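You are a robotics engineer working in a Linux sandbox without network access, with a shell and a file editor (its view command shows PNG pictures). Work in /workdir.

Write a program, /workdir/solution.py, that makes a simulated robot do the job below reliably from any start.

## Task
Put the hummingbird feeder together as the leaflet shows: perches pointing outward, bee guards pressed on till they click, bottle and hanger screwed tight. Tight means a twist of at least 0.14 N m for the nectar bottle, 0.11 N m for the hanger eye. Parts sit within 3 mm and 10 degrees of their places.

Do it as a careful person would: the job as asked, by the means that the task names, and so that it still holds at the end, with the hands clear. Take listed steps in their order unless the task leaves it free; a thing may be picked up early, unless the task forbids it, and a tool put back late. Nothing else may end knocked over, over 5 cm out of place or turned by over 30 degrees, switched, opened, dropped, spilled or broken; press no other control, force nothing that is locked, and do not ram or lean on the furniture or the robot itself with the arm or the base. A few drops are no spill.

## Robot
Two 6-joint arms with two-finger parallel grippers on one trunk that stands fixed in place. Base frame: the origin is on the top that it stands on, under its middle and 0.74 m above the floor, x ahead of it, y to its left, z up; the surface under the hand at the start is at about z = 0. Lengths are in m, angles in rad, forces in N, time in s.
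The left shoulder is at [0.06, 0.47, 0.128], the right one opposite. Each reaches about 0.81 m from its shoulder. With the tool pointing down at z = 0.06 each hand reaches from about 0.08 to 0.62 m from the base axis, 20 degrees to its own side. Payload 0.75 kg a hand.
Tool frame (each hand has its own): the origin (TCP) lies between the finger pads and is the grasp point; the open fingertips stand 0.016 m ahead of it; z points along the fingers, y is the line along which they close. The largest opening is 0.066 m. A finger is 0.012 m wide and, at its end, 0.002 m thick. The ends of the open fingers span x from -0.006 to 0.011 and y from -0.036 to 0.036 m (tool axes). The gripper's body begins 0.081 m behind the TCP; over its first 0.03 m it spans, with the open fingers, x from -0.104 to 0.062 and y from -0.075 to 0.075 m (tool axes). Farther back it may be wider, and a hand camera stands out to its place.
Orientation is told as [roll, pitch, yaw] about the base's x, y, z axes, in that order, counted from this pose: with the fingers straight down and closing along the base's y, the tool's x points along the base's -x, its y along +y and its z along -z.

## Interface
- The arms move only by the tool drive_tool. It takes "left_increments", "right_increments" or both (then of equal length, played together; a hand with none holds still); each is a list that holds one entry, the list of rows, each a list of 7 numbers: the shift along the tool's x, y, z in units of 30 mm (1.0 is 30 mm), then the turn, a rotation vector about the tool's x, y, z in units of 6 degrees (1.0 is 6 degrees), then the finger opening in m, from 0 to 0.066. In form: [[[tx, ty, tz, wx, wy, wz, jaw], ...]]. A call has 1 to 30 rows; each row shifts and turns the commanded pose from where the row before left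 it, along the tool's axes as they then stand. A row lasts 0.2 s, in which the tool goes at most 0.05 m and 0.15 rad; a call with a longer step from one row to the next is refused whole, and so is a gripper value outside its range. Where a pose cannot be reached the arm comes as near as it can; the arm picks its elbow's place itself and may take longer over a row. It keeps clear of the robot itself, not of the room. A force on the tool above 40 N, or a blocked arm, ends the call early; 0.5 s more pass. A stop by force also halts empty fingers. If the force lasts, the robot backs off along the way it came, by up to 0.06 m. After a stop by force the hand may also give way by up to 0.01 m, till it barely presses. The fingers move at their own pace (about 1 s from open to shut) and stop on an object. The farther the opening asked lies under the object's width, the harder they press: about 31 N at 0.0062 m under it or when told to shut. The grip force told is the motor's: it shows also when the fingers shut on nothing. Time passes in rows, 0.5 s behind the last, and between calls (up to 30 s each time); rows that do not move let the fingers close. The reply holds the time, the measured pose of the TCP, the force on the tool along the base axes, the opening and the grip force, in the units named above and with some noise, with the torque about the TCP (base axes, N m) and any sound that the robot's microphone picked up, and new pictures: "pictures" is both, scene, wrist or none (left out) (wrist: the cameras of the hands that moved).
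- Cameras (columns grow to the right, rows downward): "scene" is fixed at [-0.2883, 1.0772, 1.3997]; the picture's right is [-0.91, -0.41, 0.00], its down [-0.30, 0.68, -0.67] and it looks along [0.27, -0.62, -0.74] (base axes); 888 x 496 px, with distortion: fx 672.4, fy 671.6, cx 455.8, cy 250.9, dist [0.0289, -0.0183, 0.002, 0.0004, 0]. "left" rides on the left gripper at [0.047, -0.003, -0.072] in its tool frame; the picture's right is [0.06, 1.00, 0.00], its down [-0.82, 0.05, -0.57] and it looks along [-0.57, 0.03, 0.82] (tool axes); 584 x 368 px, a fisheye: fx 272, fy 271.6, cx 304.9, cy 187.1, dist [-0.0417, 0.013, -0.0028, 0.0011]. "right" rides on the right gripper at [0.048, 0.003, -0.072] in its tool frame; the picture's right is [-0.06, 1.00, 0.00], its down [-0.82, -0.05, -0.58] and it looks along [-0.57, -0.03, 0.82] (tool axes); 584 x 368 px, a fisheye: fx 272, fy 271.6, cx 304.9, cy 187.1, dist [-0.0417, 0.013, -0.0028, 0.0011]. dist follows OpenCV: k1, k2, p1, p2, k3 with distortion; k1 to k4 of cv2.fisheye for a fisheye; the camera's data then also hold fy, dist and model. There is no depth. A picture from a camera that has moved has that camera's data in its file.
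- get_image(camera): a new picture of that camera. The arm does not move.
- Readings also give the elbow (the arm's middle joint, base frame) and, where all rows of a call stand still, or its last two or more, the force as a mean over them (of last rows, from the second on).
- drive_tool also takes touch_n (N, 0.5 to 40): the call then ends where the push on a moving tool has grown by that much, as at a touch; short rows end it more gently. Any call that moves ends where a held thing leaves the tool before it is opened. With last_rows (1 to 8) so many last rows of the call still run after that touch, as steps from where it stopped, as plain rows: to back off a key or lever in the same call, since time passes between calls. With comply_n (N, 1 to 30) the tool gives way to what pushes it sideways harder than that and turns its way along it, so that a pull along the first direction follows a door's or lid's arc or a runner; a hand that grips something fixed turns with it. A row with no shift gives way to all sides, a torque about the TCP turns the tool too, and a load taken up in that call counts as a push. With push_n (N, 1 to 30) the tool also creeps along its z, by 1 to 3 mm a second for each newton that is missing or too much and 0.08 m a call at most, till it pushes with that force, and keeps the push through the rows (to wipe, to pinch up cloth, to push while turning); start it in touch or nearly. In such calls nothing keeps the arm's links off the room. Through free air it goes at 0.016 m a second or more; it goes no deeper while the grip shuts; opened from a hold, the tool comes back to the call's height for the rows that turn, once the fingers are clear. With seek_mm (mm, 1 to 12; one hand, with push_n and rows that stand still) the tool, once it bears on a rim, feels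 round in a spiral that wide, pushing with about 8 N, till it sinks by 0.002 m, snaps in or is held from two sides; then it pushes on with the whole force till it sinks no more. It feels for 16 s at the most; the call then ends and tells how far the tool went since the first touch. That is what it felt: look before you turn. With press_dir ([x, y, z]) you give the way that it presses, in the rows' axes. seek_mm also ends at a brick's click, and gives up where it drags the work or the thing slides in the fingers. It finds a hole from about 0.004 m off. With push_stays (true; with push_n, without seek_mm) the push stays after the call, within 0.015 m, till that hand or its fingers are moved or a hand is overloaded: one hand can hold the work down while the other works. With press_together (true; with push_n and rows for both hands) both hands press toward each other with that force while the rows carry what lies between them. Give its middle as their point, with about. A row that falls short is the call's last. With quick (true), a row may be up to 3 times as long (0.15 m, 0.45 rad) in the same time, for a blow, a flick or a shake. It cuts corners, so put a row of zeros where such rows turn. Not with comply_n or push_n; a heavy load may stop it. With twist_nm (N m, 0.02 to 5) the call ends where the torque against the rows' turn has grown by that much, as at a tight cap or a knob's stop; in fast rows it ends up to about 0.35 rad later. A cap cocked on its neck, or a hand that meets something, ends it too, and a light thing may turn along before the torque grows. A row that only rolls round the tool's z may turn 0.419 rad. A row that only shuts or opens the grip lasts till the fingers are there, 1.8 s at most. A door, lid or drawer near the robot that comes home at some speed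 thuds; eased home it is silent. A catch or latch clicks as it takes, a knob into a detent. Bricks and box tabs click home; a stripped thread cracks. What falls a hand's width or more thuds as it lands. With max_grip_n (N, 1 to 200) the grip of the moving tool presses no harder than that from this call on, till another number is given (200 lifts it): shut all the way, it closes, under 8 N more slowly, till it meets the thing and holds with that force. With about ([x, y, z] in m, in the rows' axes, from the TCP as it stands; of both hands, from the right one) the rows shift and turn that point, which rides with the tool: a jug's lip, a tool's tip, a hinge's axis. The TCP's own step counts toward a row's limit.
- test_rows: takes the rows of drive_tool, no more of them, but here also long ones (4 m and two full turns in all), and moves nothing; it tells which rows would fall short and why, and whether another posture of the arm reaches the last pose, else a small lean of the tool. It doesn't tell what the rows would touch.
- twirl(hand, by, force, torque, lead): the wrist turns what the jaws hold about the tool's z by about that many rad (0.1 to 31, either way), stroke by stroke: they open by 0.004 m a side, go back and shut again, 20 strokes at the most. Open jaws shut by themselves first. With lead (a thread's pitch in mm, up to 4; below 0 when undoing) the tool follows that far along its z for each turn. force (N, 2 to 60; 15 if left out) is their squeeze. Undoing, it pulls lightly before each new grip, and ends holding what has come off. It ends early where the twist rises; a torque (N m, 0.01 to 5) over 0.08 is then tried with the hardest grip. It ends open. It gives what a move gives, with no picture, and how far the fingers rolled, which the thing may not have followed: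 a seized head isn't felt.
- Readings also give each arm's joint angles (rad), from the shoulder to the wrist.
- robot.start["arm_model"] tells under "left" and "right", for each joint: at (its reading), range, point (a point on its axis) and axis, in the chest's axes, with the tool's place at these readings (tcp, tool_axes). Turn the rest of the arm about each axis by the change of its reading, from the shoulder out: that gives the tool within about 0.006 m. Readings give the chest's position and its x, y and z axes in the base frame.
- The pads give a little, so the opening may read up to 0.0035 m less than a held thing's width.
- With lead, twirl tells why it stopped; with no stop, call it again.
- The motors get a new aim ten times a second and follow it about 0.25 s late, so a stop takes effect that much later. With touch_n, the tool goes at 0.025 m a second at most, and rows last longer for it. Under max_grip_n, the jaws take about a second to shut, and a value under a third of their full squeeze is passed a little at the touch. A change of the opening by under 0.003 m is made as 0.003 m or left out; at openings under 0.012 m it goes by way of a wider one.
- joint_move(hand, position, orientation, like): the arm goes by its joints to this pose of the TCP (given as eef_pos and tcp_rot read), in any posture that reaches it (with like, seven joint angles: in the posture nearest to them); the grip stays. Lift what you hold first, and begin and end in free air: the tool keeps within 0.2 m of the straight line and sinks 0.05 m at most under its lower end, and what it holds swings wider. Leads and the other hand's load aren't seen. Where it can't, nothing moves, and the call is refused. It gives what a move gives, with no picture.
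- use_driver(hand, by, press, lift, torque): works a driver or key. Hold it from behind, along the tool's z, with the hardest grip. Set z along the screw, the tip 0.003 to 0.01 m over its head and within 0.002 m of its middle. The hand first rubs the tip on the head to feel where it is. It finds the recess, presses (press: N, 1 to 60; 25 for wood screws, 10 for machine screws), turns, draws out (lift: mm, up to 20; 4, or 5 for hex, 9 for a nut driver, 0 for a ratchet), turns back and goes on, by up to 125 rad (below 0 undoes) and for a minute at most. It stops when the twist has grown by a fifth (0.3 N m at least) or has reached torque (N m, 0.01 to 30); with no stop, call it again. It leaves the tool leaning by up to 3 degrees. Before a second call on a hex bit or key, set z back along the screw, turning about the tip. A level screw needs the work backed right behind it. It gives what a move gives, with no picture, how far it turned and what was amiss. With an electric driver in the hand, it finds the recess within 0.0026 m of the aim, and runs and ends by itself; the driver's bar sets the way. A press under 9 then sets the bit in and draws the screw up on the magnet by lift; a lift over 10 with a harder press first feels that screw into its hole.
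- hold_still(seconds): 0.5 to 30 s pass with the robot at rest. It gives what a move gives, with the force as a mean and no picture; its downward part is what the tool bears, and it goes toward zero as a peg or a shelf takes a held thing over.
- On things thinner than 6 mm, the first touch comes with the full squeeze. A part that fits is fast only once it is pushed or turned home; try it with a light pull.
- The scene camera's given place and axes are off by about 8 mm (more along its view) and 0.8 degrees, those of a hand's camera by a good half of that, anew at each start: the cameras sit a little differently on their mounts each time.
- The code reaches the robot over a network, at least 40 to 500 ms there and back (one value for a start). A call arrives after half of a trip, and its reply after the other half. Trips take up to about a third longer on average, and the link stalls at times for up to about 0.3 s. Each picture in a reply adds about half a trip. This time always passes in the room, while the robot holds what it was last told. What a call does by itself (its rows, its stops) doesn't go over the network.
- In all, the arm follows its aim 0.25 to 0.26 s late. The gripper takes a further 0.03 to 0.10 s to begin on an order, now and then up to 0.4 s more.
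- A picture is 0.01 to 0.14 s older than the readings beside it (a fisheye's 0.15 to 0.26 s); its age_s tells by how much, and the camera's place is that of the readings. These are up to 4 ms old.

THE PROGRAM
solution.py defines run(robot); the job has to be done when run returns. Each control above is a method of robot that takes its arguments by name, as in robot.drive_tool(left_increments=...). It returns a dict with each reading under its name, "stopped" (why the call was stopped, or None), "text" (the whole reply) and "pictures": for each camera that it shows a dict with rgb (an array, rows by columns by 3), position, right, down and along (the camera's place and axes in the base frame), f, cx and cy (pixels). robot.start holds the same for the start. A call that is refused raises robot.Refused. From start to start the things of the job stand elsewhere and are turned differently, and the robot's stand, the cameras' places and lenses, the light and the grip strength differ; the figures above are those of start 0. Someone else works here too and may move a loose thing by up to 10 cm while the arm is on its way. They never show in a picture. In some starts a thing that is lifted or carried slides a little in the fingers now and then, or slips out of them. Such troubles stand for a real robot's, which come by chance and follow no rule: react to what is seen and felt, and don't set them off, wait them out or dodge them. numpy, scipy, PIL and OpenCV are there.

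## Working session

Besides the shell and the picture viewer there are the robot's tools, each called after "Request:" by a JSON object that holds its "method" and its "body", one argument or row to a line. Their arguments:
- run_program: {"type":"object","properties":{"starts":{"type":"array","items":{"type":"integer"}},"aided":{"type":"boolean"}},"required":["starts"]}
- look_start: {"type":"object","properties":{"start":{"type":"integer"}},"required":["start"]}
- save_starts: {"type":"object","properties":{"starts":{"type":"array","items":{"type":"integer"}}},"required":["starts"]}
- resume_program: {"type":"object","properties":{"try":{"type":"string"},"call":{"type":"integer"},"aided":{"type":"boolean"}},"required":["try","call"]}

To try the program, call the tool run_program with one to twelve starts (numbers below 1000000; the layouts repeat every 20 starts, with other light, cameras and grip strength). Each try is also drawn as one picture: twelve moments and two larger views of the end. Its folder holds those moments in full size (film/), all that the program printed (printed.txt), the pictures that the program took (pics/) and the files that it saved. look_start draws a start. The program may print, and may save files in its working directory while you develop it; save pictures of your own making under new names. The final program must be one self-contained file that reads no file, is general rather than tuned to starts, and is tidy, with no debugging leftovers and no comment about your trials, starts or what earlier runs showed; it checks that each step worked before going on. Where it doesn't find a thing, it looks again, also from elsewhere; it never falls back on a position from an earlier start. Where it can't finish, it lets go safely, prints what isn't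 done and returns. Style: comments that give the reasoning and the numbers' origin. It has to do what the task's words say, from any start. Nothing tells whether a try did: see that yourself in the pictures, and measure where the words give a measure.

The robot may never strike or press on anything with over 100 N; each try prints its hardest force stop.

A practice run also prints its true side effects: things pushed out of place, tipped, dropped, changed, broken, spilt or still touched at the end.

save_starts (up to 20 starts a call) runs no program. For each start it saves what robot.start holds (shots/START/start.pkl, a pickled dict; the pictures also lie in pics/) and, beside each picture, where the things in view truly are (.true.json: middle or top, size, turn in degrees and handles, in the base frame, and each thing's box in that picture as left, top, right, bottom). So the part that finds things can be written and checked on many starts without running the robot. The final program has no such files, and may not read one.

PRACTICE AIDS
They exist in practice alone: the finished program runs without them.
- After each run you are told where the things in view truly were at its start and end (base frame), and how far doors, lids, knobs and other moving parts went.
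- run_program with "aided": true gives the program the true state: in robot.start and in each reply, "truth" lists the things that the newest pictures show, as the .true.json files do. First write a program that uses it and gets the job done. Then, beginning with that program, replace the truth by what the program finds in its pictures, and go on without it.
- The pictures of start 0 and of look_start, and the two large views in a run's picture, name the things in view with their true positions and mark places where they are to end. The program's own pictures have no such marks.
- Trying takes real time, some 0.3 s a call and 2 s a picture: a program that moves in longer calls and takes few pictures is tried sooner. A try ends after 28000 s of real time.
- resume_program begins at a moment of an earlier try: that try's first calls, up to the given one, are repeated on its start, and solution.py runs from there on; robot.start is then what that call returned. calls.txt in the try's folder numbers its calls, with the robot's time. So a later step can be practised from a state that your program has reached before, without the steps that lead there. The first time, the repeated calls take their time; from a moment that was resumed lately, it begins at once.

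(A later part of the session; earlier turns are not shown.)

Request:
{"method": "run_program", "body": {
  "starts": [51,54,60,61,63,64,65,66,68,69,72,77],
  "aided": true
}}

```text
start 51: the program ran to its end; ended at 1799 s after 817 calls; force stops 0; side effects: none; picture: runs/034_start51/film.png
truly, at the start (base frame, m): feeder basin middle [0.292, -0.037, 0.023], turned -4.0 degrees; feeder flower middle [0.362, 0.31, 0.005], turned 179.0 degrees; feeder perch middle [0.317, 0.117, 0.007], turned -129.0 degrees; feeder flower middle [0.581, 0.291, 0.005], turned -163.0 degrees; feeder perch middle [0.268, 0.192, 0.007], turned 134.0 degrees; feeder flower middle [0.454, 0.025, 0.005], turned 140.0 degrees; feeder perch middle [0.551, 0.214, 0.007], turned 170.0 degrees; feeder flower middle [0.437, 0.18, 0.005], turned 162.0 degrees; feeder perch middle [0.288, 0.38, 0.007], turned 104.0 degrees; ant moat middle [0.174, -0.22, 0.012], turned -168.0 degrees; bee guard middle [0.453, -0.19, 0.008], turned 70.0 degrees; bee guard middle [0.542, -0.345, 0.008], turned 13.0 degrees; bee guard middle [0.466, -0.108, 0.008], turned 80.0 degrees; bee guard middle [0.385, -0.204, 0.008], turned 63.0 degrees; nectar bottle middle [0.226, -0.359, 0.028], turned -36.0 degrees; hanger eye middle [0.525, 0.055, 0.007], turned 108.0 degrees
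truly, at the end (base frame, m): feeder basin middle [0.192, -0.023, 0.023], turned 37.0 degrees; feeder flower middle [0.164, 0.014, 0.033], turned 119.0 degrees; feeder perch middle [0.247, -0.097, 0.011], turned -53.0 degrees; feeder flower middle [0.155, -0.051, 0.033], turned 108.0 degrees; feeder perch middle [0.119, -0.079, 0.011], turned -143.0 degrees; feeder flower middle [0.22, -0.06, 0.033], turned 117.0 degrees; feeder perch middle [0.137, 0.05, 0.011], turned 127.0 degrees; feeder flower middle [0.229, 0.005, 0.033], turned 121.0 degrees; feeder perch middle [0.266, 0.032, 0.011], turned 37.0 degrees; ant moat middle [0.191, -0.023, 0.174], turned 180.0 degrees; bee guard middle [0.229, 0.004, 0.041], turned 102.0 degrees; bee guard middle [0.165, 0.013, 0.041], turned 104.0 degrees; bee guard middle [0.156, -0.051, 0.041], turned 116.0 degrees; nectar bottle middle [0.192, -0.023, 0.114], turned -4.0 degrees; hanger eye middle [0.192, -0.023, 0.208], turned -126.0 degrees; bottle drying block middle [0.33, -0.335, 0.011], turned -90.0 degrees
T871: 'the perch is not on its seat'); The feeder is together.

start 54: the program ran to its end; ended at 1904 s after 840 calls; force stops 0; side effects: none; picture: runs/034_start54/film.png
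truly, at the start (base frame, m): feeder basin middle [0.205, -0.068, 0.023], turned -166.0 degrees; feeder flower middle [0.281, 0.192, 0.005], turned -49.0 degrees; feeder perch middle [0.346, 0.299, 0.007], turned -144.0 degrees; feeder flower middle [0.358, 0.19, 0.005], turned -36.0 degrees; feeder perch middle [0.427, 0.281, 0.007], turned 21.0 degrees; feeder flower middle [0.246, 0.332, 0.005], turned 137.0 degrees; feeder perch middle [0.466, 0.012, 0.007], turned 45.0 degrees; feeder flower middle [0.124, 0.078, 0.005], turned 121.0 degrees; feeder perch middle [0.529, 0.299, 0.007], turned 56.0 degrees; ant moat middle [0.408, 0.092, 0.012], turned -105.0 degrees; bee guard middle [0.42, -0.226, 0.008], turned -84.0 degrees; bee guard middle [0.462, -0.124, 0.008], turned -70.0 degrees; bee guard middle [0.334, -0.243, 0.008], turned -111.0 degrees; bee guard middle [0.35, -0.031, 0.008], turned 94.0 degrees; nectar bottle middle [0.143, -0.254, 0.028], turned -78.0 degrees; hanger eye middle [0.492, -0.237, 0.007], turned -161.0 degrees
truly, at the end (base frame, m): feeder basin middle [0.216, -0.02, 0.023], turned -162.0 degrees; feeder flower middle [0.172, -0.035, 0.033], turned -80.0 degrees; feeder perch middle [0.188, 0.067, 0.011], turned 108.0 degrees; feeder flower middle [0.259, -0.006, 0.033], turned -53.0 degrees; feeder perch middle [0.128, -0.048, 0.011], turned -162.0 degrees; feeder flower middle [0.202, 0.024, 0.033], turned 112.0 degrees; feeder perch middle [0.244, -0.108, 0.011], turned -72.0 degrees; feeder flower middle [0.23, -0.064, 0.033], turned 72.0 degrees; feeder perch middle [0.304, 0.008, 0.011], turned 18.0 degrees; ant moat middle [0.216, -0.021, 0.174], turned -132.0 degrees; bee guard middle [0.23, -0.064, 0.041], turned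 -82.0 degrees; bee guard middle [0.26, -0.006, 0.041], turned -66.0 degrees; bee guard middle [0.172, -0.034, 0.041], turned -109.0 degrees; bee guard middle [0.202, 0.024, 0.041], turned 78.0 degrees; nectar bottle middle [0.216, -0.02, 0.114], turned -24.0 degrees; hanger eye middle [0.216, -0.02, 0.208], turned 46.0 degrees
The feeder is together.

start 60: the program ran to its end; ended at 1801 s after 859 calls; force stops 0; side effects: none; picture: runs/034_start60/film.png
truly, at the start (base frame, m): feeder basin middle [0.195, -0.144, 0.023], turned 163.0 degrees; feeder flower middle [0.347, -0.071, 0.005], turned -111.0 degrees; feeder perch middle [0.436, 0.228, 0.007], turned -11.0 degrees; feeder flower middle [0.364, 0.234, 0.005], turned -50.0 degrees; feeder perch middle [0.262, 0.356, 0.007], turned -40.0 degrees; feeder flower middle [0.209, 0.175, 0.005], turned 164.0 degrees; feeder perch middle [0.465, 0.137, 0.007], turned -123.0 degrees; feeder flower middle [0.424, 0.017, 0.005], turned -174.0 degrees; feeder perch middle [0.533, 0.04, 0.007], turned -91.0 degrees; ant moat middle [0.484, -0.1, 0.012], turned 99.0 degrees; bee guard middle [0.452, -0.322, 0.008], turned -113.0 degrees; bee guard middle [0.329, -0.29, 0.008], turned -17.0 degrees; bee guard middle [0.119, -0.281, 0.008], turned -77.0 degrees; bee guard middle [0.601, -0.303, 0.008], turned -107.0 degrees; nectar bottle middle [0.442, -0.268, 0.028], turned -101.0 degrees; hanger eye middle [0.116, -0.333, 0.007], turned 25.0 degrees
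truly, at the end (base frame, m): feeder basin middle [0.192, -0.008, 0.023], turned 105.0 degrees; feeder flower middle [0.205, -0.052, 0.033], turned -123.0 degrees; feeder perch middle [0.103, -0.032, 0.011], turned -168.0 degrees; feeder flower middle [0.18, 0.036, 0.033], turned -126.0 degrees; feeder perch middle [0.281, 0.015, 0.011], turned 14.0 degrees; feeder flower middle [0.236, 0.004, 0.033], turned 81.0 degrees; feeder perch middle [0.169, 0.08, 0.011], turned 104.0 degrees; feeder flower middle [0.148, -0.02, 0.033], turned -171.0 degrees; feeder perch middle [0.216, -0.097, 0.011], turned -75.0 degrees; ant moat middle [0.192, -0.008, 0.174], turned 129.0 degrees; bee guard middle [0.205, -0.053, 0.041], turned -95.0 degrees; bee guard middle [0.148, -0.021, 0.041], turned -15.0 degrees; bee guard middle [0.18, 0.036, 0.041], turned -59.0 degrees; bee guard middle [0.237, 0.004, 0.041], turned -108.0 degrees; nectar bottle middle [0.192, -0.008, 0.114], turned -28.0 degrees; hanger eye middle [0.192, -0.008, 0.208], turned 16.0 degrees
T1032: 'the nectar bottle cannot be made out'); The feeder is together.

start 61: the program ran to its end; ended at 1935 s after 820 calls; force stops 0; side effects: none; picture: runs/034_start61/film.png
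truly, at the start (base frame, m): feeder basin middle [0.363, 0.059, 0.023], turned -4.0 degrees; feeder flower middle [0.348, 0.358, 0.005], turned -146.0 degrees; feeder perch middle [0.474, 0.23, 0.007], turned -147.0 degrees; feeder flower middle [0.27, 0.231, 0.005], turned 33.0 degrees; feeder perch middle [0.221, 0.419, 0.007], turned 115.0 degrees; feeder flower middle [0.409, -0.114, 0.005], turned -7.0 degrees; feeder perch middle [0.591, 0.309, 0.007], turned -138.0 degrees; feeder flower middle [0.218, 0.128, 0.005], turned -43.0 degrees; feeder perch middle [0.506, 0.088, 0.007], turned 71.0 degrees; ant moat middle [0.406, -0.187, 0.012], turned -69.0 degrees; bee guard middle [0.445, -0.301, 0.008], turned -177.0 degrees; bee guard middle [0.471, -0.086, 0.008], turned -141.0 degrees; bee guard middle [0.327, -0.079, 0.008], turned 33.0 degrees; bee guard middle [0.608, -0.238, 0.008], turned -133.0 degrees; nectar bottle middle [0.271, -0.229, 0.028], turned -97.0 degrees; hanger eye middle [0.507, -0.381, 0.007], turned -149.0 degrees
truly, at the end (base frame, m): feeder basin middle [0.205, -0.027, 0.023], turned -74.0 degrees; feeder flower middle [0.248, -0.014, 0.033], turned 151.0 degrees; feeder perch middle [0.116, -0.053, 0.011], turned -164.0 degrees; feeder flower middle [0.191, 0.017, 0.033], turned -23.0 degrees; feeder perch middle [0.293, -0.001, 0.011], turned 16.0 degrees; feeder flower middle [0.217, -0.071, 0.033], turned -23.0 degrees; feeder perch middle [0.179, 0.061, 0.011], turned 106.0 degrees; feeder flower middle [0.16, -0.04, 0.033], turned -94.0 degrees; feeder perch middle [0.23, -0.116, 0.011], turned -74.0 degrees; ant moat middle [0.204, -0.027, 0.174], turned -39.0 degrees; bee guard middle [0.218, -0.071, 0.041],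 turned -160.0 degrees; bee guard middle [0.161, -0.04, 0.041], turned -139.0 degrees; bee guard middle [0.192, 0.017, 0.041], turned -76.0 degrees; bee guard middle [0.249, -0.014, 0.041], turned -131.0 degrees; nectar bottle middle [0.205, -0.027, 0.114], turned -25.0 degrees; hanger eye middle [0.205, -0.027, 0.208], turned -171.0 degrees
T1037: 'no way to take the perch'); The feeder is together.

start 63: the program ran to its end; ended at 1760 s after 821 calls; force stops 0; side effects: none; picture: runs/034_start63/film.png
truly, at the start (base frame, m): feeder basin middle [0.4, -0.017, 0.023], turned -60.0 degrees; feeder flower middle [0.163, 0.347, 0.005], turned -106.0 degrees; feeder perch middle [0.279, 0.271, 0.007], turned 69.0 degrees; feeder flower middle [0.241, 0.117, 0.005], turned 150.0 degrees; feeder perch middle [0.505, 0.347, 0.007], turned 87.0 degrees; feeder flower middle [0.356, 0.337, 0.005], turned 54.0 degrees; feeder perch middle [0.379, 0.241, 0.007], turned 11.0 degrees; feeder flower middle [0.423, 0.311, 0.005], turned -34.0 degrees; feeder perch middle [0.427, 0.149, 0.007], turned 55.0 degrees; ant moat middle [0.425, -0.355, 0.012], turned -97.0 degrees; bee guard middle [0.463, -0.165, 0.008], turned 74.0 degrees; bee guard middle [0.346, -0.259, 0.008], turned -55.0 degrees; bee guard middle [0.373, -0.189, 0.008], turned 141.0 degrees; bee guard middle [0.526, -0.189, 0.008], turned -7.0 degrees; nectar bottle middle [0.234, -0.156, 0.028], turned 75.0 degrees; hanger eye middle [0.458, -0.268, 0.007], turned -9.0 degrees
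truly, at the end (base frame, m): feeder basin middle [0.204, -0.003, 0.023], turned -69.0 degrees; feeder flower middle [0.187, 0.04, 0.033], turned -139.0 degrees; feeder perch middle [0.171, 0.083, 0.011], turned 111.0 degrees; feeder flower middle [0.219, -0.046, 0.033], turned 159.0 degrees; feeder perch middle [0.29, 0.03, 0.011], turned 21.0 degrees; feeder flower middle [0.246, 0.013, 0.033], turned -29.0 degrees; feeder perch middle [0.118, -0.036, 0.011], turned -159.0 degrees; feeder flower middle [0.16, -0.019, 0.033], turned -110.0 degrees; feeder perch middle [0.236, -0.089, 0.011], turned -69.0 degrees; ant moat middle [0.203, -0.004, 0.174], turned -33.0 degrees; bee guard middle [0.247, 0.013, 0.041], turned 89.0 degrees; bee guard middle [0.161, -0.019, 0.041], turned -42.0 degrees; bee guard middle [0.188, 0.04, 0.041], turned 149.0 degrees; bee guard middle [0.22, -0.046, 0.041], turned 8.0 degrees; nectar bottle middle [0.204, -0.003, 0.114], turned 143.0 degrees; hanger eye middle [0.204, -0.003, 0.208], turned -136.0 degrees
The feeder is together.

start 64: the program ran to its end; ended at 1804 s after 818 calls; force stops 0; side effects: none; picture: runs/034_start64/film.png
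truly, at the start (base frame, m): feeder basin middle [0.112, -0.189, 0.023], turned 65.0 degrees; feeder flower middle [0.345, 0.203, 0.005], turned -76.0 degrees; feeder perch middle [0.346, 0.073, 0.007], turned -70.0 degrees; feeder flower middle [0.189, 0.003, 0.005], turned 180.0 degrees; feeder perch middle [0.152, 0.234, 0.007], turned 83.0 degrees; feeder flower middle [0.349, -0.04, 0.005], turned 13.0 degrees; feeder perch middle [0.416, -0.019, 0.007], turned 111.0 degrees; feeder flower middle [0.218, 0.214, 0.005], turned 23.0 degrees; feeder perch middle [0.116, 0.161, 0.007], turned -33.0 degrees; ant moat middle [0.387, -0.166, 0.012], turned -132.0 degrees; bee guard middle [0.429, -0.279, 0.008], turned 79.0 degrees; bee guard middle [0.269, -0.398, 0.008], turned -116.0 degrees; bee guard middle [0.493, -0.261, 0.008], turned 152.0 degrees; bee guard middle [0.313, -0.133, 0.008], turned 172.0 degrees; nectar bottle middle [0.442, -0.466, 0.028], turned 52.0 degrees; hanger eye middle [0.457, -0.35, 0.007], turned -37.0 degrees
truly, at the end (base frame, m): feeder basin middle [0.186, -0.028, 0.023], turned 19.0 degrees; feeder flower middle [0.229, -0.013, 0.033], turned -153.0 degrees; feeder perch middle [0.098, -0.057, 0.011], turned -161.0 degrees; feeder flower middle [0.142, -0.042, 0.033], turned 149.0 degrees; feeder perch middle [0.273, 0.002, 0.011], turned 19.0 degrees; feeder flower middle [0.2, -0.071, 0.033], turned -1.0 degrees; feeder perch middle [0.215, -0.115, 0.011], turned -71.0 degrees; feeder flower middle [0.17, 0.016, 0.033], turned -21.0 degrees; feeder perch middle [0.157, 0.06, 0.011], turned 109.0 degrees; ant moat middle [0.186, -0.028, 0.174], turned -100.0 degrees; bee guard middle [0.2, -0.071, 0.041], turned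 90.0 degrees; bee guard middle [0.142, -0.042, 0.041], turned -121.0 degrees; bee guard middle [0.229, -0.013, 0.041], turned 176.0 degrees; bee guard middle [0.171, 0.016, 0.041], turned 175.0 degrees; nectar bottle middle [0.186, -0.028, 0.114], turned -23.0 degrees; hanger eye middle [0.186, -0.028, 0.208], turned -162.0 degrees
The feeder is together.

start 65: the program ran to its end; ended at 1865 s after 877 calls; force stops 0; side effects: none; picture: runs/034_start65/film.png
truly, at the start (base frame, m): feeder basin middle [0.354, -0.061, 0.023], turned -83.0 degrees; feeder flower middle [0.44, 0.265, 0.005], turned -47.0 degrees; feeder perch middle [0.186, 0.152, 0.007], turned -81.0 degrees; feeder flower middle [0.459, 0.078, 0.005], turned -164.0 degrees; feeder perch middle [0.154, 0.018, 0.007], turned -65.0 degrees; feeder flower middle [0.2, -0.197, 0.005], turned 87.0 degrees; feeder perch middle [0.293, 0.176, 0.007], turned -112.0 degrees; feeder flower middle [0.114, 0.232, 0.005], turned 40.0 degrees; feeder perch middle [0.456, 0.146, 0.007], turned -175.0 degrees; ant moat middle [0.509, -0.042, 0.012], turned 142.0 degrees; bee guard middle [0.174, -0.118, 0.008], turned -20.0 degrees; bee guard middle [0.212, -0.077, 0.008], turned 18.0 degrees; bee guard middle [0.112, -0.231, 0.008], turned 179.0 degrees; bee guard middle [0.504, -0.367, 0.008], turned 172.0 degrees; nectar bottle middle [0.37, -0.54, 0.028], turned -99.0 degrees; hanger eye middle [0.41, -0.208, 0.007], turned -97.0 degrees
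truly, at the end (base frame, m): feeder basin middle [0.187, -0.013, 0.023], turned -89.0 degrees; feeder flower middle [0.186, 0.034, 0.033], turned -139.0 degrees; feeder perch middle [0.279, -0.011, 0.011], turned 1.0 degrees; feeder flower middle [0.187, -0.058, 0.033], turned 143.0 degrees; feeder perch middle [0.188, -0.105, 0.011], turned -89.0 degrees; feeder flower middle [0.14, -0.013, 0.033], turned 51.0 degrees; feeder perch middle [0.095, -0.014, 0.011], turned -179.0 degrees; feeder flower middle [0.232, -0.011, 0.033], turned 31.0 degrees; feeder perch middle [0.185, 0.079, 0.011], turned 91.0 degrees; ant moat middle [0.186, -0.012, 0.174], turned 158.0 degrees; bee guard middle [0.233, -0.012, 0.041], turned -70.0 degrees; bee guard middle [0.186, 0.033, 0.041], turned -41.0 degrees; bee guard middle [0.141, -0.013, 0.041], turned 149.0 degrees; bee guard middle [0.187, -0.059, 0.041], turned -172.0 degrees; nectar bottle middle [0.187, -0.013, 0.114], turned -41.0 degrees; hanger eye middle [0.187, -0.013, 0.208], turned -163.0 degrees
The feeder is together.

start 66: the program ran to its end; ended at 1785 s after 795 calls; force stops 0; side effects: none; picture: runs/034_start66/film.png
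truly, at the start (base frame, m): feeder basin middle [0.303, 0.067, 0.023], turned -87.0 degrees; feeder flower middle [0.125, 0.108, 0.005], turned -80.0 degrees; feeder perch middle [0.219, 0.233, 0.007], turned 59.0 degrees; feeder flower middle [0.23, 0.333, 0.005], turned 19.0 degrees; feeder perch middle [0.375, 0.37, 0.007], turned -33.0 degrees; feeder flower middle [0.463, -0.01, 0.005], turned 136.0 degrees; feeder perch middle [0.474, 0.083, 0.007], turned 68.0 degrees; feeder flower middle [0.214, 0.427, 0.005], turned 78.0 degrees; feeder perch middle [0.468, 0.191, 0.007], turned 41.0 degrees; ant moat middle [0.214, -0.107, 0.012], turned 57.0 degrees; bee guard middle [0.207, -0.379, 0.008], turned 30.0 degrees; bee guard middle [0.215, -0.178, 0.008], turned 22.0 degrees; bee guard middle [0.459, -0.139, 0.008], turned -41.0 degrees; bee guard middle [0.345, -0.049, 0.008], turned -177.0 degrees; nectar bottle middle [0.36, -0.224, 0.028], turned 177.0 degrees; hanger eye middle [0.453, -0.274, 0.007], turned -115.0 degrees
truly, at the end (base frame, m): feeder basin middle [0.197, -0.025, 0.023], turned -51.0 degrees; feeder flower middle [0.161, -0.055, 0.033], turned -90.0 degrees; feeder perch middle [0.268, 0.033, 0.011], turned 39.0 degrees; feeder flower middle [0.232, 0.004, 0.033], turned 29.0 degrees; feeder perch middle [0.126, -0.084, 0.011], turned -141.0 degrees; feeder flower middle [0.226, -0.061, 0.033], turned -161.0 degrees; feeder perch middle [0.255, -0.096, 0.011], turned -51.0 degrees; feeder flower middle [0.167, 0.01, 0.033], turned 39.0 degrees; feeder perch middle [0.139, 0.046, 0.011], turned 129.0 degrees; ant moat middle [0.197, -0.025, 0.174], turned 20.0 degrees; bee guard middle [0.161, -0.054, 0.041], turned -6.0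 degrees; bee guard middle [0.226, -0.061, 0.041], turned 31.0 degrees; bee guard middle [0.233, 0.004, 0.041], turned -14.0 degrees; bee guard middle [0.168, 0.01, 0.041], turned -163.0 degrees; nectar bottle middle [0.197, -0.025, 0.114], turned 162.0 degrees; hanger eye middle [0.197, -0.025, 0.208], turned 13.0 degrees
T299: 'the basin cannot be made out'); The feeder is together.

start 68: the program ran to its end; ended at 1694 s after 794 calls; force stops 0; side effects: none; picture: runs/034_start68/film.png
truly, at the start (base frame, m): feeder basin middle [0.443, -0.101, 0.023], turned -116.0 degrees; feeder flower middle [0.217, 0.409, 0.005], turned 171.0 degrees; feeder perch middle [0.301, 0.187, 0.007], turned 164.0 degrees; feeder flower middle [0.387, 0.32, 0.005], turned 150.0 degrees; feeder perch middle [0.485, 0.089, 0.007], turned 56.0 degrees; feeder flower middle [0.379, 0.24, 0.005], turned 8.0 degrees; feeder perch middle [0.452, 0.287, 0.007], turned 18.0 degrees; feeder flower middle [0.237, 0.128, 0.005], turned 25.0 degrees; feeder perch middle [0.51, 0.184, 0.007], turned -77.0 degrees; ant moat middle [0.176, -0.11, 0.012], turned 49.0 degrees; bee guard middle [0.342, 0.057, 0.008], turned 142.0 degrees; bee guard middle [0.28, -0.106, 0.008], turned -159.0 degrees; bee guard middle [0.299, -0.153, 0.008], turned 103.0 degrees; bee guard middle [0.311, 0.121, 0.008], turned 168.0 degrees; nectar bottle middle [0.392, -0.424, 0.028], turned 156.0 degrees; hanger eye middle [0.612, -0.211, 0.007], turned -1.0 degrees
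truly, at the end (base frame, m): feeder basin middle [0.19, -0.018, 0.023], turned -77.0 degrees; feeder flower middle [0.178, 0.027, 0.033], turned 132.0 degrees; feeder perch middle [0.168, 0.071, 0.011], turned 103.0 degrees; feeder flower middle [0.234, -0.007, 0.033], turned 124.0 degrees; feeder perch middle [0.211, -0.108, 0.011], turned -77.0 degrees; feeder flower middle [0.144, -0.029, 0.033], turned -60.0 degrees; feeder perch middle [0.279, 0.004, 0.011], turned 13.0 degrees; feeder flower middle [0.2, -0.063, 0.033], turned -6.0 degrees; feeder perch middle [0.1, -0.04, 0.011], turned -167.0 degrees; ant moat middle [0.189, -0.017, 0.174], turned 39.0 degrees; bee guard middle [0.235, -0.007, 0.041], turned 97.0 degrees; bee guard middle [0.145, -0.029, 0.041], turned 168.0 degrees; bee guard middle [0.2, -0.063, 0.041], turned 80.0 degrees; bee guard middle [0.179, 0.027, 0.041], turned 119.0 degrees; nectar bottle middle [0.19, -0.018, 0.114], turned -27.0 degrees; hanger eye middle [0.19, -0.018, 0.208], turned -167.0 degrees
T384: 'the flower is no longer there'); The feeder is together.

start 69: the program ran to its end; ended at 2068 s after 971 calls; force stops 0; side effects: none; picture: runs/034_start69/film.png
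truly, at the start (base frame, m): feeder basin middle [0.423, 0.013, 0.023], turned -81.0 degrees; feeder flower middle [0.201, -0.015, 0.005], turned 73.0 degrees; feeder perch middle [0.081, 0.303, 0.007], turned -164.0 degrees; feeder flower middle [0.479, 0.203, 0.005], turned -123.0 degrees; feeder perch middle [0.327, 0.184, 0.007], turned -51.0 degrees; feeder flower middle [0.233, 0.195, 0.005], turned 155.0 degrees; feeder perch middle [0.278, 0.067, 0.007], turned -91.0 degrees; feeder flower middle [0.438, 0.353, 0.005], turned 143.0 degrees; feeder perch middle [0.329, 0.467, 0.007], turned -131.0 degrees; ant moat middle [0.176, -0.118, 0.012], turned 166.0 degrees; bee guard middle [0.167, -0.297, 0.008], turned 58.0 degrees; bee guard middle [0.209, -0.186, 0.008], turned 149.0 degrees; bee guard middle [0.192, 0.147, 0.008], turned -130.0 degrees; bee guard middle [0.269, -0.025, 0.008], turned 12.0 degrees; nectar bottle middle [0.431, -0.152, 0.028], turned 164.0 degrees; hanger eye middle [0.507, -0.289, 0.007], turned -24.0 degrees
truly, at the end (base frame, m): feeder basin middle [0.175, -0.022, 0.023], turned -168.0 degrees; feeder flower middle [0.185, -0.067, 0.033], turned 113.0 degrees; feeder perch middle [0.085, -0.041, 0.011], turned -168.0 degrees; feeder flower middle [0.22, -0.011, 0.033], turned 144.0 degrees; feeder perch middle [0.265, -0.002, 0.011], turned 12.0 degrees; feeder flower middle [0.13, -0.032, 0.033], turned 101.0 degrees; feeder perch middle [0.194, -0.112, 0.011], turned -78.0 degrees; feeder flower middle [0.165, 0.024, 0.033], turned 52.0 degrees; feeder perch middle [0.156, 0.068, 0.011], turned 102.0 degrees; ant moat middle [0.174, -0.021, 0.174], turned 164.0 degrees; bee guard middle [0.13, -0.031, 0.041],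 turned 36.0 degrees; bee guard middle [0.185, -0.067, 0.041], turned 113.0 degrees; bee guard middle [0.166, 0.023, 0.041], turned -178.0 degrees; bee guard middle [0.22, -0.012, 0.041], turned -42.0 degrees; nectar bottle middle [0.175, -0.022, 0.114], turned 65.0 degrees; hanger eye middle [0.175, -0.022, 0.208], turned 18.0 degrees
The feeder is together.

start 72: the program ran to its end; ended at 2330 s after 1048 calls; force stops 0; side effects: none; picture: runs/034_start72/film.png
truly, at the start (base frame, m): feeder basin middle [0.347, 0.04, 0.023], turned -17.0 degrees; feeder flower middle [0.454, 0.219, 0.005], turned -129.0 degrees; feeder perch middle [0.211, 0.46, 0.007], turned 90.0 degrees; feeder flower middle [0.164, 0.151, 0.005], turned -72.0 degrees; feeder perch middle [0.353, 0.453, 0.007], turned -178.0 degrees; feeder flower middle [0.192, 0.35, 0.005], turned 49.0 degrees; feeder perch middle [0.306, 0.356, 0.007], turned -39.0 degrees; feeder flower middle [0.431, 0.364, 0.005], turned 161.0 degrees; feeder perch middle [0.133, 0.087, 0.007], turned 104.0 degrees; ant moat middle [0.405, -0.136, 0.012], turned -10.0 degrees; bee guard middle [0.53, -0.343, 0.008], turned -124.0 degrees; bee guard middle [0.466, -0.381, 0.008], turned 71.0 degrees; bee guard middle [0.381, -0.455, 0.008], turned 154.0 degrees; bee guard middle [0.176, -0.286, 0.008], turned -39.0 degrees; nectar bottle middle [0.468, -0.28, 0.028], turned -95.0 degrees; hanger eye middle [0.13, -0.182, 0.007], turned -49.0 degrees
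truly, at the end (base frame, m): feeder basin middle [0.194, -0.023, 0.023], turned -62.0 degrees; feeder flower middle [0.153, -0.044, 0.033], turned 158.0 degrees; feeder perch middle [0.237, -0.104, 0.011], turned -62.0 degrees; feeder flower middle [0.215, -0.063, 0.033], turned -174.0 degrees; feeder perch middle [0.152, 0.059, 0.011], turned 118.0 degrees; feeder flower middle [0.172, 0.018, 0.033], turned -11.0 degrees; feeder perch middle [0.275, 0.02, 0.011], turned 28.0 degrees; feeder flower middle [0.235, -0.001, 0.033], turned 98.0 degrees; feeder perch middle [0.113, -0.066, 0.011], turned -152.0 degrees; ant moat middle [0.194, -0.023, 0.174], turned -11.0 degrees; bee guard middle [0.235, -0.001, 0.041], turned -85.0 degrees; bee guard middle [0.153, -0.044, 0.041], turned 118.0 degrees; bee guard middle [0.215, -0.063, 0.041], turned -152.0 degrees; bee guard middle [0.173, 0.018, 0.041], turned -76.0 degrees; nectar bottle middle [0.194, -0.023, 0.114], turned -29.0 degrees; hanger eye middle [0.194, -0.023, 0.208], turned -164.0 degrees
T1037: 'no way to take the perch'); T1187: 'no way to take the perch'); T1732: 'the ant moat is not where it was'); The feeder is together.

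start 77: the program ran to its end; ended at 2062 s after 856 calls; force stops 0; side effects: none; picture: runs/034_start77/film.png
truly, at the start (base frame, m): feeder basin middle [0.33, 0.033, 0.023], turned -98.0 degrees; feeder flower middle [0.539, 0.131, 0.005], turned -121.0 degrees; feeder perch middle [0.103, 0.239, 0.007], turned -167.0 degrees; feeder flower middle [0.311, 0.281, 0.005], turned -76.0 degrees; feeder perch middle [0.216, 0.267, 0.007], turned 164.0 degrees; feeder flower middle [0.543, 0.247, 0.005], turned -36.0 degrees; feeder perch middle [0.212, 0.188, 0.007], turned -83.0 degrees; feeder flower middle [0.337, 0.21, 0.005], turned 104.0 degrees; feeder perch middle [0.431, -0.143, 0.007], turned -3.0 degrees; ant moat middle [0.159, -0.343, 0.012], turned 52.0 degrees; bee guard middle [0.506, -0.114, 0.008], turned 47.0 degrees; bee guard middle [0.374, -0.27, 0.008], turned -57.0 degrees; bee guard middle [0.521, -0.396, 0.008], turned 72.0 degrees; bee guard middle [0.236, -0.378, 0.008], turned 15.0 degrees; nectar bottle middle [0.175, -0.225, 0.028], turned 79.0 degrees; hanger eye middle [0.41, -0.344, 0.007], turned -85.0 degrees
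truly, at the end (base frame, m): feeder basin middle [0.193, -0.022, 0.023], turned -163.0 degrees; feeder flower middle [0.207, -0.066, 0.033], turned -179.0 degrees; feeder perch middle [0.106, -0.05, 0.011], turned -163.0 degrees; feeder flower middle [0.179, 0.022, 0.033], turned -143.0 degrees; feeder perch middle [0.166, 0.065, 0.011], turned 107.0 degrees; feeder flower middle [0.237, -0.008, 0.033], turned -115.0 degrees; feeder perch middle [0.281, 0.005, 0.011], turned 17.0 degrees; feeder flower middle [0.149, -0.036, 0.033], turned 48.0 degrees; feeder perch middle [0.221, -0.11, 0.011], turned -73.0 degrees; ant moat middle [0.193, -0.022, 0.174], turned -4.0 degrees; bee guard middle [0.237, -0.009, 0.041], turned 46.0 degrees; bee guard middle [0.18, 0.022, 0.041], turned -40.0 degrees; bee guard middle [0.207, -0.066, 0.041], turned 114.0 degrees; bee guard middle [0.149, -0.036, 0.041], turned -15.0 degrees; nectar bottle middle [0.193, -0.022, 0.114], turned -24.0 degrees; hanger eye middle [0.193, -0.022, 0.208], turned 15.0 degrees
T279: 'the left arm stopped: stopped in row 8 (left hand): the held ; T315: 'the left arm stopped: stopped in row 8 (left hand): the held ; The feeder is together.
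```

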